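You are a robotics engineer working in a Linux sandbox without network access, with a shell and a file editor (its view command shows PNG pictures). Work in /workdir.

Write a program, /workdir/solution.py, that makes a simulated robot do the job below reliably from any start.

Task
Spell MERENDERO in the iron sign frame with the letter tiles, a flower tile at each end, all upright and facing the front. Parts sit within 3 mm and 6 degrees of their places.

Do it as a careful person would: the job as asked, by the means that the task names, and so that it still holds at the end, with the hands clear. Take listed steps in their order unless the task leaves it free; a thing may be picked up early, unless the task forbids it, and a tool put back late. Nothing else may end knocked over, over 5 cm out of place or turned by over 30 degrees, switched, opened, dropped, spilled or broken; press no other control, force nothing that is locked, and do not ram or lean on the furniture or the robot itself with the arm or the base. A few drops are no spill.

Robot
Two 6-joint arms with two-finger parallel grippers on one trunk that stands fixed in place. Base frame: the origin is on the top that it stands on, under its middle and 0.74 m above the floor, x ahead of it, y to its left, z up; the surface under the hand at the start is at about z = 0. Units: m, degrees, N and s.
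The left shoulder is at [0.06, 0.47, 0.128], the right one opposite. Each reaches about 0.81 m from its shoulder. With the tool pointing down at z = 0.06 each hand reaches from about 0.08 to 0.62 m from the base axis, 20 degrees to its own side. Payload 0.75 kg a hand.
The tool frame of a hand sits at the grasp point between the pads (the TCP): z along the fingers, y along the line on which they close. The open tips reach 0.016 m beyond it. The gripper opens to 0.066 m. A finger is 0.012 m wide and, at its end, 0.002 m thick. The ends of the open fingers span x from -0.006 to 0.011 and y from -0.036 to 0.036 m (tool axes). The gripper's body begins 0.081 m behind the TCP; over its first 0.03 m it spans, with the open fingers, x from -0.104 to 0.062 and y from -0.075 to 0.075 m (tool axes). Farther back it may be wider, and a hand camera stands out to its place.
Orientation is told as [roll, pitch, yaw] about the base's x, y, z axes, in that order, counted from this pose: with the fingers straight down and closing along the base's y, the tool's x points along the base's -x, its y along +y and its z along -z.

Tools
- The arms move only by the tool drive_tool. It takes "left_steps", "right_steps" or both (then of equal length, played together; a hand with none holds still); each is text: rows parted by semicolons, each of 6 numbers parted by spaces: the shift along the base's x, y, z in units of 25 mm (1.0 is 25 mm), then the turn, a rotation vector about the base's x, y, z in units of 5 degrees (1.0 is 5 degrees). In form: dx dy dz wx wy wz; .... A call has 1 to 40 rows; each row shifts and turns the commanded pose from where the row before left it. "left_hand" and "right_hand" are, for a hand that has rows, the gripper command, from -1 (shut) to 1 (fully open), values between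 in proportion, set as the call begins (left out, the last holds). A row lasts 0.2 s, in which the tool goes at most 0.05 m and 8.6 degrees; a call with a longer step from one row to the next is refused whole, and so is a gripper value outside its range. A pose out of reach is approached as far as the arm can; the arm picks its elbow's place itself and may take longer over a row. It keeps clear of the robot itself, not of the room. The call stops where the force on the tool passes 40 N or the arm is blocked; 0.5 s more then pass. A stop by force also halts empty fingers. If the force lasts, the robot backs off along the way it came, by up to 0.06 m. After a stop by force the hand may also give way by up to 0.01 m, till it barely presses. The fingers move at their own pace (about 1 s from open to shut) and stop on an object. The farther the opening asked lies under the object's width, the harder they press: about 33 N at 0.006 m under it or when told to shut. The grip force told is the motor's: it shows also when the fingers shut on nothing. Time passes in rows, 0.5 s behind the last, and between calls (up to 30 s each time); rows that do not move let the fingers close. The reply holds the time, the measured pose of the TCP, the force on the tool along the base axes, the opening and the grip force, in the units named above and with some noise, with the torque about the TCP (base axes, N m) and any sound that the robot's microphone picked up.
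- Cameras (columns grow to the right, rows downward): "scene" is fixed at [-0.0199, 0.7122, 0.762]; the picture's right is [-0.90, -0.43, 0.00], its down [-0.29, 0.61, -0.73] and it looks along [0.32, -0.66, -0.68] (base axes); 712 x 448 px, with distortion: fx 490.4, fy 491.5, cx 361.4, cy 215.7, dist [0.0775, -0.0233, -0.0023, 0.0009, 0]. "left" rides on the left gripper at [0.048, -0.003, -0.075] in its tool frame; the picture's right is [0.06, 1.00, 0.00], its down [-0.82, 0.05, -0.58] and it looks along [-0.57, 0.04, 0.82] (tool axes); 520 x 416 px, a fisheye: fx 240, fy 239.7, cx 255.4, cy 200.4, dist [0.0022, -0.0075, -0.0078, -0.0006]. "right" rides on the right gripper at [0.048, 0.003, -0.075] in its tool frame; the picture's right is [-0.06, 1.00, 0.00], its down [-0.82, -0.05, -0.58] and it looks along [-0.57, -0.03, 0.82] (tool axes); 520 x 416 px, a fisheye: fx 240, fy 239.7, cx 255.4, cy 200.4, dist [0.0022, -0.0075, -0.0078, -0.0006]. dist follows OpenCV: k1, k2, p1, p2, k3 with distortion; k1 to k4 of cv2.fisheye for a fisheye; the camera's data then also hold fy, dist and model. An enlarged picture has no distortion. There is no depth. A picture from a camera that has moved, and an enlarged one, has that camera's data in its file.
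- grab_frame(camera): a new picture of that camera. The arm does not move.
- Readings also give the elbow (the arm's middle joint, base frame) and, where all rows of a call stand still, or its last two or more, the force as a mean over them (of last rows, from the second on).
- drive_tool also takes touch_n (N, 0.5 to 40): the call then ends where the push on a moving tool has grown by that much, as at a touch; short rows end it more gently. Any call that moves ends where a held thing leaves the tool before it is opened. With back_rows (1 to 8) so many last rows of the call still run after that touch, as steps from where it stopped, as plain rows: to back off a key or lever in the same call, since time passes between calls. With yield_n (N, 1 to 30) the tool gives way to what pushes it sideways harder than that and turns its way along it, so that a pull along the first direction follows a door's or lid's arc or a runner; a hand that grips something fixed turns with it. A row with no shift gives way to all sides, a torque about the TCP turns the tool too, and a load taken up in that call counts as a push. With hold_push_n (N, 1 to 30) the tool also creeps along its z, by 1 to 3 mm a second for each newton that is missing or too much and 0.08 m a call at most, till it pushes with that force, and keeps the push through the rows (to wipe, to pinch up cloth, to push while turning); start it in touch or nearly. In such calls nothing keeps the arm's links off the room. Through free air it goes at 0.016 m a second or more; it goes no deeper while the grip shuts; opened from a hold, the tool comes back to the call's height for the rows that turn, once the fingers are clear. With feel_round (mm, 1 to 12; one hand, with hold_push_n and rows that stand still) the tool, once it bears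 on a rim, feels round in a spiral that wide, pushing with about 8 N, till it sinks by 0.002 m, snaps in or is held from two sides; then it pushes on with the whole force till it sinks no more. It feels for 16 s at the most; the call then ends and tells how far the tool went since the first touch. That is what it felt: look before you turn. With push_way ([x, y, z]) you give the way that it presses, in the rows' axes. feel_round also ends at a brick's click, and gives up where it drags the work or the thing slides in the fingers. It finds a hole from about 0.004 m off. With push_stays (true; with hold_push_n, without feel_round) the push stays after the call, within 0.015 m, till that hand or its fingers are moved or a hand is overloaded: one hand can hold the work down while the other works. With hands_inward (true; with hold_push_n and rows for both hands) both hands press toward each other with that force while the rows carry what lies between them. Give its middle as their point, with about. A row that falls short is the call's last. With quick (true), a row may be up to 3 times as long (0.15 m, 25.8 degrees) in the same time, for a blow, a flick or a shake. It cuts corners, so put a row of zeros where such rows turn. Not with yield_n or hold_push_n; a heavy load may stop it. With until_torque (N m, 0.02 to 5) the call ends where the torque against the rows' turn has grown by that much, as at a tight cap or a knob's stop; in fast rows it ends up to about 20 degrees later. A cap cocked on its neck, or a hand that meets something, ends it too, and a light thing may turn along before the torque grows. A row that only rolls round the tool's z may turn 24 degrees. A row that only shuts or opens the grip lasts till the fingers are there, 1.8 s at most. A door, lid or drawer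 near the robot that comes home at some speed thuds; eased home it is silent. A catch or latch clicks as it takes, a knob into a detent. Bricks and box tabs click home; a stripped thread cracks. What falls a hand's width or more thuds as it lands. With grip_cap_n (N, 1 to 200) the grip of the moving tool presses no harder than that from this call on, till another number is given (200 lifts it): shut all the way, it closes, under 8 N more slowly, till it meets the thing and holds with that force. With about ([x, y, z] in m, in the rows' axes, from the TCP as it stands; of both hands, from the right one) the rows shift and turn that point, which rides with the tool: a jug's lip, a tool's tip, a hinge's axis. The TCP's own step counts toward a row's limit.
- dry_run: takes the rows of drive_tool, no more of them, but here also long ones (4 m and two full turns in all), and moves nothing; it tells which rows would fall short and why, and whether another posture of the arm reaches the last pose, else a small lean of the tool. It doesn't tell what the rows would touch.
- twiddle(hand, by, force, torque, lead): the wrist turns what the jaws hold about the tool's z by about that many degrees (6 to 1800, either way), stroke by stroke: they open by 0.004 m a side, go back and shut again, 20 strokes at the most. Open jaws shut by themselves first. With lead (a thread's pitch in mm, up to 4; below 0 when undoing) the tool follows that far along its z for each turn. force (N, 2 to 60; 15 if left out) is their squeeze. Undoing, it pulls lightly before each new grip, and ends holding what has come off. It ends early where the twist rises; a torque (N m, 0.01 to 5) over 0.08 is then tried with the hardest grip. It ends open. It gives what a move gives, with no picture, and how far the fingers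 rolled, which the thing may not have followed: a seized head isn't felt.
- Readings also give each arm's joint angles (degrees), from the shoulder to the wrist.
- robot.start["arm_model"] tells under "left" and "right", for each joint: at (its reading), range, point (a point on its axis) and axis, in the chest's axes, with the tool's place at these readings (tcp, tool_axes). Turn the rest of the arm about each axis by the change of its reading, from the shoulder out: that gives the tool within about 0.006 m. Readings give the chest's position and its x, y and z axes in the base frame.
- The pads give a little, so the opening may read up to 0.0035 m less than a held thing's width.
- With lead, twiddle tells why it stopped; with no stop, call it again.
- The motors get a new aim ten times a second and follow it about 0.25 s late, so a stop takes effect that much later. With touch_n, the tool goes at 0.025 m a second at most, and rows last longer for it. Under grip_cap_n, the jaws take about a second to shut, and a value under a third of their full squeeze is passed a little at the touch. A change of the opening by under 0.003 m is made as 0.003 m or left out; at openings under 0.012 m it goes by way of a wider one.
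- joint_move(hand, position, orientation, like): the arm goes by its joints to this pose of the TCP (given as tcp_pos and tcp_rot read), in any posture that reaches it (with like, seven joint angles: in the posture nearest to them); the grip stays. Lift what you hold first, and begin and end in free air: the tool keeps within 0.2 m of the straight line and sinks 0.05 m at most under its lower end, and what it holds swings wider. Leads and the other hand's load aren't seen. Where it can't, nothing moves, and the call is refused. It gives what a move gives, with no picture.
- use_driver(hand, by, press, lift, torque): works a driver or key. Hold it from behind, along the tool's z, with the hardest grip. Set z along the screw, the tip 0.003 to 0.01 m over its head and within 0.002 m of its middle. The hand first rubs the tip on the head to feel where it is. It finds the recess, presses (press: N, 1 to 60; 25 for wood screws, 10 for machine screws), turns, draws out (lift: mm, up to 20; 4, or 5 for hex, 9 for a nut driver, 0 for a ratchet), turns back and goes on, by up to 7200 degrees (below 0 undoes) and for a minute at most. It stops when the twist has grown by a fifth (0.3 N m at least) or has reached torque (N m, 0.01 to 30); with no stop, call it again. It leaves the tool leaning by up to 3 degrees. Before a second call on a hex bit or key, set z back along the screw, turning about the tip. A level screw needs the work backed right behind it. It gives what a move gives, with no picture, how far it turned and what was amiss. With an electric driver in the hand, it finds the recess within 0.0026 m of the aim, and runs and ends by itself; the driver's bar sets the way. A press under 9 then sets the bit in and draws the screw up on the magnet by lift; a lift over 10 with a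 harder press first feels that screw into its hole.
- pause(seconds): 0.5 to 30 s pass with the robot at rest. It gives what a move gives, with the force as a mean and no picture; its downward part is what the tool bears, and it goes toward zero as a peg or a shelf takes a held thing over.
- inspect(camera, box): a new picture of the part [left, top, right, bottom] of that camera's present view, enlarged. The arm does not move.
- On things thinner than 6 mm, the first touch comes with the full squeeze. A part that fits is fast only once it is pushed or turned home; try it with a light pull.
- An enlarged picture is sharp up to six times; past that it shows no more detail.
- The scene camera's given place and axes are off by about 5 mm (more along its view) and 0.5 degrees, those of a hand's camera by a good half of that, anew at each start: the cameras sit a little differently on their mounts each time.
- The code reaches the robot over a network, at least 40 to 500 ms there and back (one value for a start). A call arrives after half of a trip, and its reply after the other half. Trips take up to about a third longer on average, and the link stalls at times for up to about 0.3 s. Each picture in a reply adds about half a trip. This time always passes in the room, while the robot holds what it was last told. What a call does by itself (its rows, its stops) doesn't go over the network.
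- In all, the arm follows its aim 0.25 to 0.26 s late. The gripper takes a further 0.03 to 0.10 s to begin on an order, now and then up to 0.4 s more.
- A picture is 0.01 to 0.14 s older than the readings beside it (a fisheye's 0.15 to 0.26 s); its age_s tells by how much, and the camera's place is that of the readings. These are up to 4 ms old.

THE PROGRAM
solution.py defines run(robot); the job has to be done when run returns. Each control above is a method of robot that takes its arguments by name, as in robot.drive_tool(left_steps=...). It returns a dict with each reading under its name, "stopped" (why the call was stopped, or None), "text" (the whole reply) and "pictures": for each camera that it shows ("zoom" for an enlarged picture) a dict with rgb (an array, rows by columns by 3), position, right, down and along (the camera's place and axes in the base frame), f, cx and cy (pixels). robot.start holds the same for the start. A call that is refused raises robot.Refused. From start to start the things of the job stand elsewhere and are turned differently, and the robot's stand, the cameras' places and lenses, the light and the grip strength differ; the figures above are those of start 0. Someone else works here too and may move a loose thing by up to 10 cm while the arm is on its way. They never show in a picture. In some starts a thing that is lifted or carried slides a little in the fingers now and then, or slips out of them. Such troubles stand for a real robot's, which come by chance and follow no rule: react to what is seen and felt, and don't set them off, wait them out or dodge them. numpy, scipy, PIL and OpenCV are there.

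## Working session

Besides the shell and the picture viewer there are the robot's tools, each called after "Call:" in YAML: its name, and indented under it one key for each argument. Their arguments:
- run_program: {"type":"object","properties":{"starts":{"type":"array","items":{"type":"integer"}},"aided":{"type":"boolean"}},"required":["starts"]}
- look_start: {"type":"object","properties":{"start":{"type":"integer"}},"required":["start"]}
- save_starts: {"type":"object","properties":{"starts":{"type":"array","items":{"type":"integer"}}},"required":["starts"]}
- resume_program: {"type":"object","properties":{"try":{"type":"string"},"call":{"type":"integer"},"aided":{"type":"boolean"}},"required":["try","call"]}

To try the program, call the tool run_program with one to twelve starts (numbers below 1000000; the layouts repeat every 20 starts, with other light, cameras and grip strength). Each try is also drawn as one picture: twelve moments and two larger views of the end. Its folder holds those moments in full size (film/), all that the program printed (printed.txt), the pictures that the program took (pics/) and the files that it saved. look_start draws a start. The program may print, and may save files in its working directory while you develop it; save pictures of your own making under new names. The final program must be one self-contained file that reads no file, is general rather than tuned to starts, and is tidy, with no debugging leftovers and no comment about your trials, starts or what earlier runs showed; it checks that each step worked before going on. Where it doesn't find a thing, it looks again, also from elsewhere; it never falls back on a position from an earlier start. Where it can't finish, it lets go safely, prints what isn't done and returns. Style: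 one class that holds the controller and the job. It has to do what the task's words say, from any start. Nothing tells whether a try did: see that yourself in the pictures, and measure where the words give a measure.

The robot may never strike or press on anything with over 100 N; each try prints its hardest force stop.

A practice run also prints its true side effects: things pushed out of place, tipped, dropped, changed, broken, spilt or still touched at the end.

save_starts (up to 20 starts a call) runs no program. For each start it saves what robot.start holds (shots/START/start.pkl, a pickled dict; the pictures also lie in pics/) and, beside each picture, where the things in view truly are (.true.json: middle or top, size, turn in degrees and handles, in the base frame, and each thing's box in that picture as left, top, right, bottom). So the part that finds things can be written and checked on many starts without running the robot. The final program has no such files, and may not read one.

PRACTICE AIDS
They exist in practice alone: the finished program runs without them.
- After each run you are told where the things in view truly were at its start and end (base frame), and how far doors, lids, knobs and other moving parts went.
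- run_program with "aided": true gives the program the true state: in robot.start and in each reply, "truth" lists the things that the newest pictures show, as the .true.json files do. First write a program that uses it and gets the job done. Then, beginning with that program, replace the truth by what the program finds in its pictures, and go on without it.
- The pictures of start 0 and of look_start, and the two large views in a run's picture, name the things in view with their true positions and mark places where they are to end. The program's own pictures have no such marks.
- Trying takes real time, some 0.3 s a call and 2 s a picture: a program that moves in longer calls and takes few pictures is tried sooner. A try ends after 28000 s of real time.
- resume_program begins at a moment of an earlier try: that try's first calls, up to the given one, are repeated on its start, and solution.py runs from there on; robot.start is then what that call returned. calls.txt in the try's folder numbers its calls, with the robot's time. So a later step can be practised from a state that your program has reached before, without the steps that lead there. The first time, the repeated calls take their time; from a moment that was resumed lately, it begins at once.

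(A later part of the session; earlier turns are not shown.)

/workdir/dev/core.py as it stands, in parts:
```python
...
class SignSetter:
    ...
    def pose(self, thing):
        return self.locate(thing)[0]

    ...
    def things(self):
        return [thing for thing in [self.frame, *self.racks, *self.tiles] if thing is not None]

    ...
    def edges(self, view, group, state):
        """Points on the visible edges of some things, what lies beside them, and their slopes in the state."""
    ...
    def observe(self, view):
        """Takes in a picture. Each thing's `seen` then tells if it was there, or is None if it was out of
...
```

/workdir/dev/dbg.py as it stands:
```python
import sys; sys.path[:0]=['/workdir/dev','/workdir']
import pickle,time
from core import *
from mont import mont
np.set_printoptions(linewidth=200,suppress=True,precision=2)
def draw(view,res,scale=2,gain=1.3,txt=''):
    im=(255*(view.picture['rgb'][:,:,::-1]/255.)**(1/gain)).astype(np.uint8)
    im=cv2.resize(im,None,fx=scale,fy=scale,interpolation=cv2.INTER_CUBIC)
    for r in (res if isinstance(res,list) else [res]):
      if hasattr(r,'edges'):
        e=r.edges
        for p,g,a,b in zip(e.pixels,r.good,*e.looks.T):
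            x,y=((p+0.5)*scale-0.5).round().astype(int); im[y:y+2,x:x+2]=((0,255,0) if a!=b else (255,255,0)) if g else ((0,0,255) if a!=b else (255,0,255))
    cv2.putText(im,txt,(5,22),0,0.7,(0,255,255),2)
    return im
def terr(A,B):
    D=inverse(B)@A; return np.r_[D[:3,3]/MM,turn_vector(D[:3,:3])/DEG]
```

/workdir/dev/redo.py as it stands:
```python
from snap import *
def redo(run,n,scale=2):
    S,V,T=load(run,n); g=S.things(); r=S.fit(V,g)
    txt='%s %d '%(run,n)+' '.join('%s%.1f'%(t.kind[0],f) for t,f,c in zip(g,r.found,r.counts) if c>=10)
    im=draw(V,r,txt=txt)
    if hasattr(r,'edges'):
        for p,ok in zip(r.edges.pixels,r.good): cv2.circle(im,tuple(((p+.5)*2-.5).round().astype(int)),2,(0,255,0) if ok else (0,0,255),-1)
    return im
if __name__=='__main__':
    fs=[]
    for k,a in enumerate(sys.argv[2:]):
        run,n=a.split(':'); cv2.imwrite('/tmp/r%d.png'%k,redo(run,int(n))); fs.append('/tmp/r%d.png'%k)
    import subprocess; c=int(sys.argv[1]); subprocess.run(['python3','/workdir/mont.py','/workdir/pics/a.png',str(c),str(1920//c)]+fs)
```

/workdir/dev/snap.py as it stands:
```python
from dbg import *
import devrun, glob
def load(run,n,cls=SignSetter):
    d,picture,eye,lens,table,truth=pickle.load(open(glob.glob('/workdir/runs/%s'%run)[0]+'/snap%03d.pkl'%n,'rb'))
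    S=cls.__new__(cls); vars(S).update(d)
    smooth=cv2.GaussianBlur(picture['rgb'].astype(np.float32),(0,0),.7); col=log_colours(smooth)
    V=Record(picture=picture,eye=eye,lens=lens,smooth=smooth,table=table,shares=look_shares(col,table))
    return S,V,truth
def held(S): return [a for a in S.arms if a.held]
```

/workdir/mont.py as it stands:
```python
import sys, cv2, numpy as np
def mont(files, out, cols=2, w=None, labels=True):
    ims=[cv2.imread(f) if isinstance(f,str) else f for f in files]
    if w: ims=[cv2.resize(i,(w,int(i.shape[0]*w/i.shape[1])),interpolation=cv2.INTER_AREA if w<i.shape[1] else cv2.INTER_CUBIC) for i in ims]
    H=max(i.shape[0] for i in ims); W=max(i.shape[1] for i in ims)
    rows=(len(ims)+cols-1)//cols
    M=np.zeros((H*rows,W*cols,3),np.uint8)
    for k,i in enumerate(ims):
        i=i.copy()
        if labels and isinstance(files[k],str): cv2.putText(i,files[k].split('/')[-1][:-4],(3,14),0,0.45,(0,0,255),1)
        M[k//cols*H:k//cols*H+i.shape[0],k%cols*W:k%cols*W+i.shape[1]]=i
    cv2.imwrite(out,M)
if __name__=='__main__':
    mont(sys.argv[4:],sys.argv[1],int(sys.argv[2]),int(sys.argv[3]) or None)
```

Call:
run_program:
  starts: [1001,141,161,143,144,146,147,150]
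  aided: true

```text
start 1001: the program ran to its end; ended at 504 s after 354 calls; force stops 0; side effects: none; picture: runs/018_start1001/film.png
truly, at the start (base frame, m): iron sign frame middle [0.418, 0.033, 0.036], turned -158.0 degrees; flower tile middle [0.24, -0.275, 0.042], turned 90.0 degrees; letter tile middle [0.34, 0.363, 0.042], turned 90.0 degrees; letter tile middle [0.34, -0.223, 0.042], turned 90.0 degrees; letter tile middle [0.24, -0.327, 0.042], turned 90.0 degrees; letter tile middle [0.24, 0.415, 0.042], turned 90.0 degrees; letter tile middle [0.34, -0.327, 0.042], turned 90.0 degrees; letter tile middle [0.34, 0.467, 0.042], turned 90.0 degrees; letter tile middle [0.34, 0.415, 0.042], turned 90.0 degrees; letter tile middle [0.24, 0.363, 0.042], turned 90.0 degrees; letter tile middle [0.34, -0.275, 0.042], turned 90.0 degrees; flower tile middle [0.24, -0.223, 0.042], turned 90.0 degrees
truly, at the end (base frame, m): iron sign frame middle [0.418, 0.033, 0.036], turned -158.0 degrees; flower tile middle [0.232, -0.042, 0.066], turned -158.0 degrees; letter tile middle [0.566, 0.092, 0.066], turned -158.0 degrees; letter tile middle [0.344, 0.003, 0.066], turned -158.0 degrees; letter tile middle [0.306, -0.013, 0.066], turned -158.0 degrees; letter tile middle [0.529, 0.077, 0.066], turned -158.0 degrees; letter tile middle [0.418, 0.033, 0.066], turned -157.0 degrees; letter tile middle [0.381, 0.018, 0.066], turned -158.0 degrees; letter tile middle [0.455, 0.047, 0.066], turned -158.0 degrees; letter tile middle [0.492, 0.062, 0.066], turned -158.0 degrees; letter tile middle [0.269, -0.028, 0.066], turned -158.0 degrees; flower tile middle [0.603, 0.107, 0.066], turned -157.0 degrees
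The sign is complete.

start 141: the program ran to its end; ended at 573 s after 386 calls; force stops 0; side effects: none; picture: runs/018_start141/film.png
truly, at the start (base frame, m): iron sign frame middle [0.418, 0.033, 0.036], turned -158.0 degrees; flower tile middle [0.24, -0.275, 0.042], turned 90.0 degrees; letter tile middle [0.34, 0.363, 0.042], turned 90.0 degrees; letter tile middle [0.34, -0.223, 0.042], turned 90.0 degrees; letter tile middle [0.24, -0.327, 0.042], turned 90.0 degrees; letter tile middle [0.24, 0.415, 0.042], turned 90.0 degrees; letter tile middle [0.34, -0.327, 0.042], turned 90.0 degrees; letter tile middle [0.34, 0.467, 0.042], turned 90.0 degrees; letter tile middle [0.34, 0.415, 0.042], turned 90.0 degrees; letter tile middle [0.24, 0.363, 0.042], turned 90.0 degrees; letter tile middle [0.34, -0.275, 0.042], turned 90.0 degrees; flower tile middle [0.24, -0.223, 0.042], turned 90.0 degrees
truly, at the end (base frame, m): iron sign frame middle [0.418, 0.033, 0.036], turned -158.0 degrees; flower tile middle [0.232, -0.042, 0.066], turned -158.0 degrees; letter tile middle [0.566, 0.093, 0.066], turned -158.0 degrees; letter tile middle [0.344, 0.003, 0.066], turned -158.0 degrees; letter tile middle [0.306, -0.012, 0.066], turned -158.0 degrees; letter tile middle [0.529, 0.077, 0.066], turned -158.0 degrees; letter tile middle [0.417, 0.033, 0.066], turned -158.0 degrees; letter tile middle [0.381, 0.017, 0.066], turned -158.0 degrees; letter tile middle [0.455, 0.048, 0.066], turned -158.0 degrees; letter tile middle [0.493, 0.062, 0.066], turned -158.0 degrees; letter tile middle [0.27, -0.027, 0.066], turned -157.0 degrees; flower tile middle [0.603, 0.108, 0.066], turned -158.0 degrees
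The sign is complete.

start 161: the program ran to its end; ended at 617 s after 362 calls; force stops 0; side effects: none; picture: runs/018_start161/film.png
truly, at the start (base frame, m): iron sign frame middle [0.418, 0.033, 0.036], turned -158.0 degrees; flower tile middle [0.24, -0.275, 0.042], turned 90.0 degrees; letter tile middle [0.34, 0.363, 0.042], turned 90.0 degrees; letter tile middle [0.34, -0.223, 0.042], turned 90.0 degrees; letter tile middle [0.24, -0.327, 0.042], turned 90.0 degrees; letter tile middle [0.24, 0.415, 0.042], turned 90.0 degrees; letter tile middle [0.34, -0.327, 0.042], turned 90.0 degrees; letter tile middle [0.34, 0.467, 0.042], turned 90.0 degrees; letter tile middle [0.34, 0.415, 0.042], turned 90.0 degrees; letter tile middle [0.24, 0.363, 0.042], turned 90.0 degrees; letter tile middle [0.34, -0.275, 0.042], turned 90.0 degrees; flower tile middle [0.24, -0.223, 0.042], turned 90.0 degrees
truly, at the end (base frame, m): iron sign frame middle [0.418, 0.033, 0.036], turned -158.0 degrees; flower tile middle [0.232, -0.042, 0.066], turned -158.0 degrees; letter tile middle [0.566, 0.092, 0.066], turned -158.0 degrees; letter tile middle [0.344, 0.003, 0.066], turned -158.0 degrees; letter tile middle [0.307, -0.012, 0.066], turned -158.0 degrees; letter tile middle [0.529, 0.077, 0.066], turned -158.0 degrees; letter tile middle [0.418, 0.033, 0.066], turned -158.0 degrees; letter tile middle [0.381, 0.018, 0.066], turned -158.0 degrees; letter tile middle [0.455, 0.047, 0.066], turned -158.0 degrees; letter tile middle [0.492, 0.063, 0.066], turned -158.0 degrees; letter tile middle [0.269, -0.027, 0.066], turned -159.0 degrees; flower tile middle [0.603, 0.108, 0.066], turned -158.0 degrees
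The sign is complete.

start 143: the program ran to its end; ended at 593 s after 435 calls; force stops 0; side effects: sign tile is still touched; picture: runs/018_start143/film.png
truly, at the start (base frame, m): iron sign frame middle [0.282, 0.118, 0.036], turned -4.0 degrees; flower tile middle [0.36, 0.375, 0.042], turned -90.0 degrees; letter tile middle [0.26, -0.263, 0.042], turned -90.0 degrees; letter tile middle [0.26, 0.323, 0.042], turned -90.0 degrees; letter tile middle [0.36, 0.427, 0.042], turned -90.0 degrees; letter tile middle [0.36, -0.315, 0.042], turned -90.0 degrees; letter tile middle [0.26, 0.427, 0.042], turned -90.0 degrees; letter tile middle [0.26, -0.367, 0.042], turned -90.0 degrees; letter tile middle [0.26, -0.315, 0.042], turned -90.0 degrees; letter tile middle [0.36, -0.263, 0.042], turned -90.0 degrees; letter tile middle [0.26, 0.375, 0.042], turned -90.0 degrees; flower tile middle [0.36, 0.323, 0.042], turned -90.0 degrees
truly, at the end (base frame, m): iron sign frame middle [0.282, 0.118, 0.036], turned -4.0 degrees; flower tile middle [0.481, 0.103, 0.066], turned -4.0 degrees; letter tile middle [0.26, -0.263, 0.042], turned -90.0 degrees; letter tile middle [0.362, 0.112, 0.066], turned -4.0 degrees; letter tile middle [0.401, 0.109, 0.066], turned -4.0 degrees; letter tile middle [0.242, 0.121, 0.066], turned -4.0 degrees; letter tile middle [0.282, 0.118, 0.066], turned -4.0 degrees; letter tile middle [0.322, 0.115, 0.066], turned -4.0 degrees; letter tile middle [0.152, -0.01, 0.064], turned -91.0 degrees; letter tile middle [0.203, 0.124, 0.066], turned -4.0 degrees; letter tile middle [0.442, 0.106, 0.066], turned -4.0 degrees; flower tile middle [0.36, 0.323, 0.042], turned -90.0 degrees
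JOLT frame [32. 24. -0.] yaw -7
Setback: the frame is not where it was.
JOLT frame [ -4. -11.  -0.] yaw -2
JOLT tile [27. 30. -0.] yaw -6
Setback: a tile is not where it was.
JOLT frame [12. -0. -0.] yaw 0

start 144: the program ran to its end; ended at 1005 s after 544 calls; force stops 1, the hardest at 40 N; side effects: sign tile is still touched; picture: runs/018_start144/film.png
truly, at the start (base frame, m): iron sign frame middle [0.302, -0.116, 0.036], turned 36.0 degrees; flower tile middle [0.36, 0.275, 0.042], turned -90.0 degrees; letter tile middle [0.26, -0.363, 0.042], turned -90.0 degrees; letter tile middle [0.26, 0.223, 0.042], turned -90.0 degrees; letter tile middle [0.36, 0.327, 0.042], turned -90.0 degrees; letter tile middle [0.36, -0.415, 0.042], turned -90.0 degrees; letter tile middle [0.26, 0.327, 0.042], turned -90.0 degrees; letter tile middle [0.26, -0.467, 0.042], turned -90.0 degrees; letter tile middle [0.26, -0.415, 0.042], turned -90.0 degrees; letter tile middle [0.36, -0.363, 0.042], turned -90.0 degrees; letter tile middle [0.26, 0.275, 0.042], turned -90.0 degrees; flower tile middle [0.36, 0.223, 0.042], turned -90.0 degrees
truly, at the end (base frame, m): iron sign frame middle [0.302, -0.116, 0.036], turned 36.0 degrees; flower tile middle [0.14, -0.232, 0.066], turned 36.0 degrees; letter tile middle [0.26, -0.363, 0.042], turned -90.0 degrees; letter tile middle [0.367, -0.069, 0.066], turned 36.0 degrees; letter tile middle [0.4, -0.046, 0.066], turned 36.0 degrees; letter tile middle [0.36, -0.415, 0.042], turned -90.0 degrees; letter tile middle [0.26, 0.327, 0.042], turned -90.0 degrees; letter tile middle [0.263, -0.467, 0.068], turned -90.0 degrees; letter tile middle [0.26, -0.415, 0.042], turned -90.0 degrees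; letter tile middle [0.237, -0.162, 0.066], turned 36.0 degrees; letter tile middle [0.431, -0.022, 0.066], turned 36.0 degrees; flower tile middle [0.464, 0.001, 0.066], turned 36.0 degrees
JOLT tile [ 9.  8. -0.] yaw -3
JOLT frame [-25.  -1.   0.] yaw -6
Setback: the frame is not where it was.
JOLT frame [ 22. -11.   0.] yaw 8
Setback: the frame is not where it was.
JOLT frame [40. -0.  0.] yaw 0
Setback: the right arm stopped: stopped in row 9 (right hand): the force on the tool passed its limit at 40 N (the readings are from after the stop); the commanded pose is now the measured one.
Setback: a tile is not where it was.

start 146: the program ran to its end; ended at 812 s after 523 calls; force stops 0; side effects: sign tile is still touched; picture: runs/018_start146/film.png
truly, at the start (base frame, m): iron sign frame middle [0.298, -0.16, 0.036], turned -16.0 degrees; flower tile middle [0.36, 0.275, 0.042], turned -90.0 degrees; letter tile middle [0.26, -0.363, 0.042], turned -90.0 degrees; letter tile middle [0.26, 0.223, 0.042], turned -90.0 degrees; letter tile middle [0.36, 0.327, 0.042], turned -90.0 degrees; letter tile middle [0.36, -0.415, 0.042], turned -90.0 degrees; letter tile middle [0.26, 0.327, 0.042], turned -90.0 degrees; letter tile middle [0.26, -0.467, 0.042], turned -90.0 degrees; letter tile middle [0.26, -0.415, 0.042], turned -90.0 degrees; letter tile middle [0.36, -0.363, 0.042], turned -90.0 degrees; letter tile middle [0.26, 0.275, 0.042], turned -90.0 degrees; flower tile middle [0.36, 0.223, 0.042], turned -90.0 degrees
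truly, at the end (base frame, m): iron sign frame middle [0.298, -0.16, 0.036], turned -16.0 degrees; flower tile middle [0.49, -0.214, 0.066], turned -16.0 degrees; letter tile middle [0.26, -0.363, 0.042], turned -90.0 degrees; letter tile middle [0.375, -0.181, 0.066], turned -16.0 degrees; letter tile middle [0.22, -0.138, 0.066], turned -15.0 degrees; letter tile middle [0.36, -0.415, 0.042], turned -90.0 degrees; letter tile middle [0.26, 0.327, 0.042], turned -90.0 degrees; letter tile middle [0.258, -0.467, 0.067], turned -90.0 degrees; letter tile middle [0.26, -0.415, 0.042], turned -90.0 degrees; letter tile middle [0.413, -0.193, 0.066], turned -16.0 degrees; letter tile middle [0.452, -0.203, 0.066], turned -16.0 degrees; flower tile middle [0.105, -0.106, 0.066], turned -16.0 degrees
JOLT frame [ 20. -15.  -0.] yaw 3
Setback: the frame is not where it was.
JOLT tile [-30.  26.  -0.] yaw -2
Setback: a tile is not where it was.
JOLT frame [13. 21.  0.] yaw -6
Setback: the frame is not where it was.
JOLT frame [-25.  -0.  -0.] yaw 0
Setback: a tile was not seen to sit in its slot.

start 147: the program ran to its end; ended at 443 s after 317 calls; force stops 0; side effects: sign tile is still touched; picture: runs/018_start147/film.png
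truly, at the start (base frame, m): iron sign frame middle [0.285, -0.077, 0.036], turned -80.0 degrees; flower tile middle [0.36, 0.275, 0.042], turned -90.0 degrees; letter tile middle [0.26, -0.363, 0.042], turned -90.0 degrees; letter tile middle [0.26, 0.223, 0.042], turned -90.0 degrees; letter tile middle [0.36, 0.327, 0.042], turned -90.0 degrees; letter tile middle [0.36, -0.415, 0.042], turned -90.0 degrees; letter tile middle [0.26, 0.327, 0.042], turned -90.0 degrees; letter tile middle [0.26, -0.467, 0.042], turned -90.0 degrees; letter tile middle [0.26, -0.415, 0.042], turned -90.0 degrees; letter tile middle [0.36, -0.363, 0.042], turned -90.0 degrees; letter tile middle [0.26, 0.275, 0.042], turned -90.0 degrees; flower tile middle [0.36, 0.223, 0.042], turned -90.0 degrees
truly, at the end (base frame, m): iron sign frame middle [0.285, -0.077, 0.036], turned -80.0 degrees; flower tile middle [0.36, 0.275, 0.042], turned -90.0 degrees; letter tile middle [0.257, 0.081, 0.066], turned -80.0 degrees; letter tile middle [0.264, 0.042, 0.066], turned -80.0 degrees; letter tile middle [0.271, 0.002, 0.066], turned -80.0 degrees; letter tile middle [0.36, -0.415, 0.042], turned -90.0 degrees; letter tile middle [0.286, -0.077, 0.066], turned -80.0 degrees; letter tile middle [0.292, -0.116, 0.066], turned -80.0 degrees; letter tile middle [0.278, -0.037, 0.066], turned -80.0 degrees; letter tile middle [0.36, -0.363, 0.042], turned -90.0 degrees; letter tile middle [0.26, 0.275, 0.042], turned -90.0 degrees; flower tile middle [0.36, 0.224, 0.066], turned -90.0 degrees
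JOLT frame [24.  6. -0.] yaw -1
Setback: a tile does not enter its slot.
JOLT frame [-43.  55.  -0.] yaw -0
Setback: the frame is not where it was.
JOLT frame [-25.  -0.   0.] yaw 0
Setback: the held tile was not seen.

start 150: the program ran to its end; ended at 362 s after 223 calls; force stops 0; side effects: none; picture: runs/018_start150/film.png
truly, at the start (base frame, m): iron sign frame middle [0.324, -0.124, 0.036], turned -82.0 degrees; flower tile middle [0.36, 0.225, 0.042], turned -90.0 degrees; letter tile middle [0.26, -0.413, 0.042], turned -90.0 degrees; letter tile middle [0.26, 0.173, 0.042], turned -90.0 degrees; letter tile middle [0.36, 0.277, 0.042], turned -90.0 degrees; letter tile middle [0.36, -0.465, 0.042], turned -90.0 degrees; letter tile middle [0.26, 0.277, 0.042], turned -90.0 degrees; letter tile middle [0.26, -0.517, 0.042], turned -90.0 degrees; letter tile middle [0.26, -0.465, 0.042], turned -90.0 degrees; letter tile middle [0.36, -0.413, 0.042], turned -90.0 degrees; letter tile middle [0.26, 0.225, 0.042], turned -90.0 degrees; flower tile middle [0.36, 0.173, 0.042], turned -90.0 degrees
truly, at the end (base frame, m): iron sign frame middle [0.324, -0.124, 0.036], turned -82.0 degrees; flower tile middle [0.36, 0.225, 0.042], turned -90.0 degrees; letter tile middle [0.26, -0.413, 0.042], turned -90.0 degrees; letter tile middle [0.26, 0.173, 0.042], turned -90.0 degrees; letter tile middle [0.36, 0.277, 0.042], turned -90.0 degrees; letter tile middle [0.36, -0.465, 0.042], turned -90.0 degrees; letter tile middle [0.145, 0.002, 0.038], turned -91.0 degrees; letter tile middle [0.26, -0.517, 0.042], turned -90.0 degrees; letter tile middle [0.26, -0.465, 0.042], turned -90.0 degrees; letter tile middle [0.36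, -0.413, 0.042], turned -90.0 degrees; letter tile middle [0.26, 0.225, 0.042], turned -90.0 degrees; flower tile middle [0.36, 0.173, 0.042], turned -90.0 degrees
JOLT frame [12.  1. -0.] yaw -1
JOLT tile [-4. 25. -0.] yaw -5
Setback: a tile is not where it was.
Setback: a tile is not where it was.
Setback: a tile is not where it was.
Setback: a tile is not where it was.
Setback: a tile is not where it was.
Setback: a tile is not where it was.
Setback: a tile is not where it was.
Not done: * in slot 1, M in slot 2, E in slot 3, R in slot 4, E in slot 5, N in slot 6, D in slot 7, E in slot 8, R in slot 9, O in slot 10, * in slot 11.
```

```bash
cd /workdir; grep -h "cost" runs/018_start{1001,141,161}/notes.txt | awk '$3>2' | cut -c1-120; echo; grep -v "^plan" runs/018_start150/notes.txt | cut -c1-170 | head -50
```

```text
c47/17 cost 2.875658101941036 0.001 [-0.81 -0.03 -0.58] [-0.82  0.   -0.57] 
c127/41 cost 2.6434992155792605 0.008 [-0.64 -0.01 -0.77] [-0.64  0.   -0.77] 
c45/17 cost inf 0.022 [-0.8  -0.03 -0.6 ] [-0.82  0.   -0.57] 
c74/26 cost 2.692560839317832 0.001 [-0.81 -0.02 -0.59] [-0.82  0.   -0.57] 
c155/50 cost 2.7474802793303974 0.008 [-0.65 -0.02 -0.76] [-0.64  0.   -0.77] 
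c44/17 cost 3.729920448884883 0.008 [-0.81 -0.04 -0.58] [-0.82  0.   -0.57] 
c71/25 cost 2.4471028156958665 0.022 [-0.01  0.7  -0.71] [ 0.    0.71 -0.71] 
c138/45 cost 2.6545713531782447 0.008 [-0.64 -0.01 -0.76] [-0.64  0.   -0.77] 
c165/53 cost 2.019083712316739 0.001 [-0.51  0.01 -0.86] [-0.5   0.   -0.87] 

c12/2 margin 114.0 
c24/10 MOVE N 5 left [4] True 
JOLT frame [12.  1. -0.] yaw -1
c35/13 frame True 0.94 1.0 
c35/13 witness 0.42 [ 0.31 -0.85  0.42] 4.73 
c38/14 frame True 0.77 1.0 
c39/14 trials [1.17] 
c39/15 load True 0.96 0.92 slid [ 0.03 -0.78 -0.58] [1.09] 
c39/15 cost 2.3691275494584145 0.001 [ 0.52 -0.01 -0.86] [ 0.5   0.   -0.87] 
c42/15 trials [1.13] 
c42/16 load True 0.97 0.96 slid [ 0.36 -0.69  0.03] [-0.95] 
c43/17 hover [ 1.6  -0.62 53.71] 0.98 TRUE-est [ 2.49 -6.6  -0.17] tilt 1 rel [13.49  1.04 -0.19] esttilt [-1.45 -0.59]
c44/17 sink 34 [ 3.    0.22 42.65] 
c44/17 cost inf 0.022 [ 0.5  -0.01 -0.86] [ 0.5   0.   -0.87] 
c44/17 MOVE N 5 left [] False 
c47/18 witness 0.42 [ 0.48 -0.57  0.67] 4.74 
c51/19 trials [1.19] 
c51/20 load True 1.0 1.0 slid [-1.14 -0.65  0.15] [1.62] 
c53/20 down [ 0.42 -0.91  1.01] [ 0.16 -0.67  0.05] 
c57/21 stood True 0.99 1.0 TRUE-est [ 0.54 -5.99  0.51] tilt 0 rel [12.32  0.37  0.33] esttilt [ 0.12 -0.38]
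JOLT tile [-4. 25. -0.] yaw -5
c57/21 MOVE N 5 right [34] True 
Setback: a tile is not where it was.
c71/22 margin inf 
c75/26 check [('N', True, np.float64(0.99), np.float64(1.0))] 
c79/28 check [('O', True, np.float64(0.98), np.float64(1.0)), ('E', True, np.float64(1.0), np.float64(1.0)), ('R', True, np.float64(0.85), np.float64(1.0)), ('*', True, n
c83/30 check [('M', True, np.float64(0.92), np.float64(1.0)), ('E', True, np.float64(0.98), np.float64(1.0)), ('D', True, np.float64(1.0), np.float64(1.0)), ('R', True, n
c83/30 MOVE N 5 right [34] True 
Setback: a tile is not where it was.
c97/31 margin inf 
c101/35 check [('N', True, np.float64(0.98), np.float64(0.97))] 
c106/37 check [('O', True, np.float64(1.0), np.float64(1.0)), ('E', True, np.float64(1.0), np.float64(1.0)), ('R', True, np.float64(0.78), np.float64(1.0)), ('*', True, n
c110/39 check [('M', True, np.float64(0.91), np.float64(1.0)), ('E', True, np.float64(0.99), np.float64(1.0)), ('D', True, np.float64(0.98), np.float64(1.0)), ('R', True,
c110/39 MOVE N 5 right [33] True 
Setback: a tile is not where it was.
c124/40 margin inf 
c129/44 check [('N', True, np.float64(0.94), np.float64(0.94))] 
c133/46 check [('O', True, np.float64(1.0), np.float64(1.0)), ('E', True, np.float64(0.98), np.float64(1.0)), ('R', True, np.float64(1.0), np.float64(1.0)), ('*', True, n
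c137/48 check [('M', True, np.float64(0.88), np.float64(1.0)), ('E', True, np.float64(0.99), np.float64(1.0)), ('D', True, np.float64(0.98), np.float64(1.0)), ('R', True,
c137/48 MOVE N 5 right [35] True 
Setback: a tile is not where it was.
c150/49 margin inf 
c155/53 check [('N', True, np.float64(0.94), np.float64(0.94))] 
c159/55 check [('O', True, np.float64(0.98), np.float64(1.0)), ('E', True, np.float64(0.99), np.float64(1.0)), ('R', True, np.float64(0.82), np.float64(1.0)), ('*', True,
c163/57 check [('M', True, np.float64(0.96), np.float64(1.0)), ('E', True, np.float64(1.0), np.float64(1.0)), ('D', True, np.float64(0.99), np.float64(1.0)), ('R', True, 
c163/57 MOVE N 5 right [35] True 
Setback: a tile is not where it was.
c177/58 margin inf 
c181/62 check [('N', True, np.float64(0.92), np.float64(1.0))] 
c185/64 check [('O', True, np.float64(1.0), np.float64(1.0)), ('E', True, np.float64(0.94), np.float64(1.0)), ('R', True, np.float64(0.79), np.float64(1.0)), ('*', True, 
```

```bash
cd /workdir; for s in 143 144 146 147; do echo == $s; grep -A9 "JOLT frame" runs/018_start$s/notes.txt | grep -v "^plan\|trials\|cost\|check\|witness\|margin\|^left\|^right" | cut -c1-130; done
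```

```text
== 143
JOLT frame [32. 24. -0.] yaw -7
c31/11 frame False 0.35 0.17 
Setback: the frame is not where it was.
c49/17 MOVE * 10 left [] True 
c52/18 frame True 0.94 1.0 
--
JOLT frame [ -4. -11.  -0.] yaw -2
c79/26 frame True 0.94 1.0 
c82/27 frame True 0.9 1.0 
c83/28 load True 0.82 0.8 slid [ 0.83  1.38 -0.15] [-1.31] 
c86/29 load True 0.95 0.9 slid [ 0.38  0.9  -0.01] [0.64] 
c87/30 hover [ 0.01 -1.69 48.76] 0.97 TRUE-est [ 3.97  0.87 -1.14] tilt 2 rel [-0.88 -1.51 -1.25] esttilt [ 0.82 -1.03]
--
JOLT frame [12. -0. -0.] yaw 0
c260/91 frame True 0.73 1.0 
c263/92 frame True 0.69 1.0 
c264/93 load True 0.79 0.63 slid [ 8.79  0.82 -1.46] [-0.49] 
c267/94 load True 0.88 0.82 slid [-0.45 -0.21  0.34] [0.12] 
c268/95 hover [ 1.11 -1.19 47.99] 0.94 TRUE-est [-3.48 -2.85 -0.44] tilt 1 rel [ 0.2  -0.8  -0.49] esttilt [ 0.07 -0.52]
== 144
JOLT frame [-25.  -1.   0.] yaw -6
c53/17 frame False 0.27 0.23 
Setback: the frame is not where it was.
c72/23 MOVE * 0 right [] True 
c75/24 frame True 0.76 1.0 
--
JOLT frame [ 22. -11.   0.] yaw 8
c125/38 frame False 0.02 0.14 
Setback: the frame is not where it was.
c148/46 MOVE * 10 right [] True 
c152/47 frame True 0.86 1.0 
--
JOLT frame [40. -0.  0.] yaw 0
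c228/69 frame True 0.83 1.0 
c231/70 frame True 0.57 0.2 
c232/71 load True 1.0 1.0 slid [ 0.84 -0.3   0.29] [0.43] 
c235/72 load True 0.86 0.52 slid [-0.54 -0.3   0.27] [3.46] 
c236/73 hover [-0.85 -1.73 75.17] 0.71 TRUE-est [-4.39  2.04 -0.37] tilt 0 rel [40.34 -0.59 -0.67] esttilt [ 0.87 -0.38]
== 146
JOLT frame [ 20. -15.  -0.] yaw 3
c32/11 frame False 0.34 0.09 
Setback: the frame is not where it was.
c51/17 MOVE * 0 left [] True 
c55/18 frame True 0.89 0.86 
--
JOLT frame [13. 21.  0.] yaw -6
c181/63 frame False 0.45 0.42 
Setback: the frame is not where it was.
c195/65 down [-0.08  0.31 -0.67] [-0.1  -0.1  -0.19] 
c210/71 MOVE * 10 right [2] True 
--
JOLT frame [-25.  -0.  -0.] yaw 0
c319/102 frame True 0.91 1.0 
c322/103 frame True 0.62 0.25 
c323/104 load True 0.88 1.0 slid [-0.11 -0.04  0.15] [-1.27] 
c326/105 load True 0.7 1.0 slid [ 0.76 -0.22 -0.36] [1.67] 
c327/106 hover [-0.71 -2.93 50.58] 0.98 TRUE-est [-5.39 -6.05  0.06] tilt 1 rel [-25.08   0.69  -0.06] esttilt [1.5  0.63]
== 147
JOLT frame [24.  6. -0.] yaw -1
c31/11 frame True 0.97 1.0 
c34/12 frame True 0.76 1.0 
c35/13 load True 0.98 0.98 slid [ 0.12 -1.17 -0.38] [0.87] 
c38/14 load True 0.95 1.0 slid [ 0.07 -0.51 -0.14] [-0.74] 
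c39/15 hover [-1.35  0.19 50.18] 0.94 TRUE-est [ 2.74 -3.94  0.2 ] tilt 1 rel [27.26 -0.8   0.33] esttilt [-0.92  0.32]
--
JOLT frame [-43.  55.  -0.] yaw -0
c125/44 frame False 0.43 0.57 
Setback: the frame is not where it was.
c148/52 MOVE M 1 right [] True 
c152/53 frame True 0.98 1.0 
--
JOLT frame [-25.  -0.   0.] yaw 0
c206/69 frame True 0.97 1.0 
c209/70 frame True 0.65 0.15 
c210/71 load False 0.39 0.34 slid [-2.22  0.49  1.02] [0.24] 
Setback: the held tile was not seen.
```

```bash
cd /workdir/dev; cat > t36.py <<'E'
from snap import *
import glob,re,pickle
from multiprocessing import Pool
def one(a):
    run,n=a
    try: S,V,T=load(run,n)
    except Exception as e: return None
    g=S.things()
    if not g: return None
    res=[]
    class K(SignSetter):
        def fit(s,view,group):
            r=super().fit(view,group); r.group=group; r.x0=s.state.copy(); r.P0=s.covariance.copy(); res.append(r); return r
    S.__class__=K
    eye0=S.pose(V.eye)
    S.observe(V)
    r=[x for x in res if x.state is S.state]
    if not r: return (run,n,0,len(res),0,None,0)
    r=r[0]; d=r.state-r.x0; m=np.sqrt(d@np.linalg.pinv(r.P0,rcond=1e-10,hermitian=True)@d)
    rib=None
    r0=res[0]
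    if S.frame is not None and hasattr(r0,'edges'):
        k=r0.edges.repeated&r0.edges.telling
        e=r0.edges.ends&r0.edges.telling&(r0.edges.owners==0)
        rib=(int(k.sum()),r0.good[k].mean() if k.any() else 1,int(e.sum()),r0.good[e].mean() if e.any() else 1,S.frame.seen)
    return (run,n,m,len(res),np.linalg.norm(S.pose(V.eye)[:3,3]-eye0[:3,3])/MM,rib,V.picture.get('model')=='fisheye')
if __name__=='__main__':
    jobs=[(d.split('/')[-2],int(d[-7:-4])) for r in sys.argv[2:] for d in sorted(glob.glob('/workdir/runs/%s/snap*.pkl'%r))]
    with Pool(2) as p: out=[o for o in p.map(one,jobs,8) if o]
    pickle.dump(out,open(sys.argv[1],'wb'))
E
export OMP_NUM_THREADS=1 OPENBLAS_NUM_THREADS=1; time python3 t36.py m1.pkl 018_start150 018_start146 018_start147 018_start141 014_start100 014_start117 014_start104 014_start113 014_start118 014_start107 2>&1 | tail -3
python3 - <<'E'
import pickle,numpy as np
o=pickle.load(open('/workdir/dev/m1.pkl','rb'))
for run in sorted({x[0] for x in o}):
    r=[x for x in o if x[0]==run]; m=np.array([x[2] for x in r])
    print(run,len(r),np.percentile(m,[50,90,99]).round(1),[(x[1],round(x[2],1),x[3],round(x[4])) for x in r if x[2]>7])
E
```

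```text
014_start100 119 [ 2.5  6.7 11.4] [(8, np.float64(7.5), 2, 1), (23, np.float64(10.1), 1, 1), (31, np.float64(8.9), 1, 1), (39, np.float64(11.4), 1, 0), (47, np.float64(11.3), 1, 1), (55, np.float64(9.4), 1, 1), (63, np.float64(8.4), 1, 1), (71, np.float64(10.4), 1, 0), (87, np.float64(10.6), 2, 1), (105, np.float64(11.8), 1, 0), (114, np.float64(7.5), 1, 1)]
014_start104 141 [2.4 6.  9.4] [(19, np.float64(7.3), 1, 1), (33, np.float64(9.3), 1, 1), (47, np.float64(9.5), 1, 1), (69, np.float64(8.1), 1, 0), (83, np.float64(8.2), 1, 0), (91, np.float64(10.0), 1, 1), (99, np.float64(7.5), 1, 0), (107, np.float64(7.1), 1, 1), (115, np.float64(7.3), 1, 1), (134, np.float64(7.8), 1, 1), (136, np.float64(7.9), 1, 0), (140, np.float64(7.0), 1, 1)]
014_start107 117 [ 2.3  7.1 12. ] [(6, np.float64(7.3), 1, 1), (8, np.float64(7.0), 2, 0), (21, np.float64(8.4), 1, 1), (31, np.float64(8.2), 1, 1), (39, np.float64(12.1), 1, 1), (47, np.float64(11.4), 1, 1), (55, np.float64(12.1), 1, 1), (63, np.float64(8.9), 1, 1), (71, np.float64(9.3), 1, 1), (79, np.float64(7.5), 1, 1), (110, np.float64(7.8), 1, 0), (114, np.float64(9.1), 1, 0), (116, np.float64(9.4), 1, 0)]
014_start113 117 [ 2.4  7.  11.7] [(6, np.float64(7.2), 2, 1), (37, np.float64(9.7), 1, 0), (45, np.float64(11.1), 1, 1), (53, np.float64(8.3), 1, 1), (61, np.float64(11.2), 1, 0), (69, np.float64(10.1), 1, 0), (77, np.float64(11.7), 1, 0), (91, np.float64(11.7), 1, 0), (105, np.float64(13.0), 1, 0), (110, np.float64(9.3), 1, 1), (114, np.float64(9.0), 1, 1), (116, np.float64(11.1), 1, 1)]
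014_start117 123 [ 2.4  8.2 10.3] [(8, np.float64(7.5), 1, 1), (27, np.float64(8.6), 1, 1), (35, np.float64(7.8), 1, 1), (43, np.float64(12.6), 1, 2), (59, np.float64(10.0), 1, 2), (67, np.float64(9.1), 1, 1), (75, np.float64(8.4), 1, 1), (83, np.float64(8.7), 1, 1), (91, np.float64(9.4), 1, 1), (97, np.float64(8.2), 1, 1), (105, np.float64(8.4), 1, 1), (111, np.float64(10.4), 1, 2), (116, np.float64(9.0), 1, 0), (120, np.float64(8.4), 1, 1), (122, np.float64(8.9), 1, 1)]
014_start118 117 [ 2.4  8.3 11.2] [(6, np.float64(8.3), 1, 1), (13, np.float64(8.7), 1, 1), (21, np.float64(9.4), 1, 0), (29, np.float64(9.5), 1, 1), (37, np.float64(9.8), 1, 1), (45, np.float64(11.0), 1, 1), (53, np.float64(9.5), 1, 1), (61, np.float64(13.9), 1, 1), (69, np.float64(9.8), 1, 2), (83, np.float64(7.5), 1, 0), (91, np.float64(8.8), 1, 0), (105, np.float64(11.0), 1, 0), (110, np.float64(7.3), 1, 0), (114, np.float64(8.3), 1, 2), (116, np.float64(11.2), 1, 1)]
018_start141 118 [ 2.5  6.8 10.4] [(26, np.float64(7.4), 1, 1), (50, np.float64(9.6), 1, 0), (58, np.float64(8.0), 1, 1), (74, np.float64(7.1), 2, 0), (82, np.float64(9.2), 1, 1), (90, np.float64(8.1), 1, 1), (98, np.float64(10.6), 1, 1), (106, np.float64(7.5), 1, 1), (111, np.float64(8.2), 1, 0), (117, np.float64(11.0), 1, 1)]
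018_start146 176 [1.9 5.2 9.2] [(17, np.float64(8.9), 1, 0), (69, np.float64(7.0), 1, 1), (90, np.float64(7.8), 1, 1), (125, np.float64(10.0), 1, 1), (127, np.float64(7.7), 1, 0), (139, np.float64(7.1), 1, 0), (148, np.float64(8.1), 1, 1), (156, np.float64(9.9), 1, 1), (170, np.float64(8.7), 1, 1)]
018_start147 106 [ 2.5  6.9 11.9] [(6, np.float64(8.1), 1, 1), (35, np.float64(7.0), 1, 0), (55, np.float64(9.7), 1, 1), (63, np.float64(8.4), 1, 1), (75, np.float64(9.8), 1, 0), (77, np.float64(7.6), 2, 0), (79, np.float64(8.2), 1, 1), (81, np.float64(7.1), 2, 1), (84, np.float64(11.6), 1, 1), (92, np.float64(11.9), 1, 1), (100, np.float64(12.0), 1, 0)]
018_start150 77 [2.4 7.5 8.9] [(6, np.float64(7.3), 1, 0), (26, np.float64(7.0), 2, 15), (28, np.float64(10.0), 1, 1), (30, np.float64(8.6), 2, 0), (39, np.float64(7.7), 2, 0), (46, np.float64(7.1), 1, 0), (48, np.float64(8.4), 2, 0), (55, np.float64(7.8), 1, 1), (57, np.float64(8.4), 1, 1), (66, np.float64(7.9), 1, 0), (75, np.float64(8.5), 1, 1)]
real	2m25.030s
user	4m42.220s
sys	0m1.532s
```

```bash
cd /workdir/dev; python3 - <<'E'
import pickle,numpy as np
o=pickle.load(open('/workdir/dev/m1.pkl','rb'))
print('big eye moves',[(x[0][-3:],x[1],x[3],round(x[4])) for x in o if x[4]>5 and x[1]>3])
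print('early',[(x[0][-3:],x[1],x[3],round(x[4])) for x in o if x[4]>5 and x[1]<=3])
print('multi',[(x[0][-3:],x[1],x[3],round(x[4])) for x in o if x[3]>1 and x[4]>1.5])
norm=[x for x in o if x[0][-3:] not in('150','146','147') and x[5] and x[5][4]]
for fe in (True,False):
  r=np.array([x[5][:4] for x in norm if x[6]==fe],float)
  k=r[:,0]>=10; print('fisheye',fe,'ribs n>=10:',k.sum(),'of',len(r),np.percentile(r[k,1],[0,1,5,25,50]).round(2))
  k=r[:,2]>=4; print('   ends n>=4:',k.sum(),np.percentile(((r[:,2]*r[:,3]+2)/(r[:,2]+2))[k],[0,1,5,25,50]).round(2))
for run,ns in (('018_start150',range(12,21)),('018_start146',range(101,108)),('018_start147',list(range(10,17))+list(range(68,72)))):
    for x in o:
        if x[0]==run and x[1] in ns and x[5]: print(run,x[1],x[6],np.round(x[5][:4],2),x[5][4])
E
```

```text
big eye moves [('150', 26, 2, 15), ('150', 35, 2, 15), ('150', 44, 2, 13), ('150', 53, 2, 13), ('150', 62, 2, 14), ('150', 71, 2, 13), ('147', 11, 1, 7), ('147', 71, 3, 18), ('141', 11, 1, 6)]
early [('150', 2, 2, 7), ('146', 1, 1, 8), ('146', 2, 2, 8), ('147', 0, 1, 5), ('147', 2, 2, 6), ('141', 0, 1, 7), ('141', 1, 1, 7), ('141', 2, 2, 9), ('104', 0, 1, 7), ('104', 1, 2, 11), ('104', 2, 2, 8), ('113', 0, 2, 6), ('118', 3, 1, 6), ('107', 0, 2, 12)]
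multi [('150', 0, 2, 5), ('150', 2, 2, 7), ('150', 7, 2, 2), ('150', 26, 2, 15), ('150', 31, 3, 2), ('150', 35, 2, 15), ('150', 44, 2, 13), ('150', 49, 3, 3), ('150', 52, 2, 2), ('150', 53, 2, 13), ('150', 58, 3, 2), ('150', 61, 2, 2), ('150', 62, 2, 14), ('150', 71, 2, 13), ('146', 0, 2, 5), ('146', 2, 2, 8), ('146', 11, 3, 4), ('146', 18, 2, 2), ('146', 30, 3, 3), ('146', 49, 2, 3), ('146', 56, 2, 4), ('146', 57, 2, 2), ('146', 63, 3, 2), ('146', 65, 2, 5), ('146', 104, 3, 2), ('146', 121, 3, 2), ('147', 2, 2, 6), ('147', 7, 2, 2), ('147', 44, 3, 3), ('147', 71, 3, 18), ('141', 2, 2, 9), ('141', 9, 2, 3), ('100', 1, 2, 5), ('117', 0, 2, 2), ('117', 2, 2, 4), ('117', 5, 2, 2), ('117', 12, 2, 2), ('104', 1, 2, 11), ('104', 2, 2, 8), ('104', 5, 2, 2), ('104', 82, 2, 2), ('104', 128, 2, 2), ('113', 0, 2, 6), ('113', 2, 2, 4), ('113', 87, 2, 2), ('113', 101, 2, 3), ('118', 0, 2, 3), ('118', 2, 2, 3), ('118', 4, 2, 4), ('107', 0, 2, 12), ('107', 2, 2, 2)]
fisheye True ribs n>=10: 137 of 347 [0.33 0.41 0.58 0.73 0.87]
   ends n>=4: 225 [0.33 0.39 0.6  0.88 1.  ]
fisheye False ribs n>=10: 241 of 394 [0.27 0.52 0.7  0.85 0.91]
   ends n>=4: 252 [0.06 0.2  0.32 0.89 1.  ]
018_start150 12 True [10.   0.7  0.   1. ] True
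018_start150 13 True [0 1 0 1] True
018_start150 14 True [0 1 0 1] True
018_start150 15 False [0 1 0 1] True
018_start150 16 False [0 1 0 1] True
018_start150 17 False [0 1 0 1] True
018_start150 18 True [0 1 0 1] True
018_start150 19 True [0. 1. 1. 1.] True
018_start150 20 False [0. 1. 5. 0.] True
018_start146 101 True [0 1 0 1] None
018_start146 102 True [2.  0.5 0.  1. ] True
018_start146 103 True [18.    0.28  9.    0.11] True
018_start146 104 False [25.    0.12 17.    0.  ] True
018_start146 105 False [27.    0.07 19.    0.05] True
018_start146 106 False [1. 1. 0. 1.] True
018_start146 107 False [30.    0.13 20.    0.  ] True
018_start147 10 True [6.   1.   6.   0.67] True
018_start147 11 True [1. 0. 0. 1.] True
018_start147 12 True [0 1 0 1] True
018_start147 13 False [0 1 0 1] True
018_start147 14 False [0 1 0 1] True
018_start147 15 False [1. 1. 1. 0.] True
018_start147 16 False [0 1 0 1] True
018_start147 68 True [25.    0.68  0.    1.  ] True
018_start147 69 True [0 1 0 1] True
018_start147 70 True [34.    0.24 13.    0.08] True
018_start147 71 False [52.    0.15 12.    0.  ] True
```

```bash
cd /workdir/dev; python3 redo.py 3 018_start150:13 018_start150:14 018_start150:16 018_start150:17 018_start147:12 018_start147:14
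```

```text
(no output)
```

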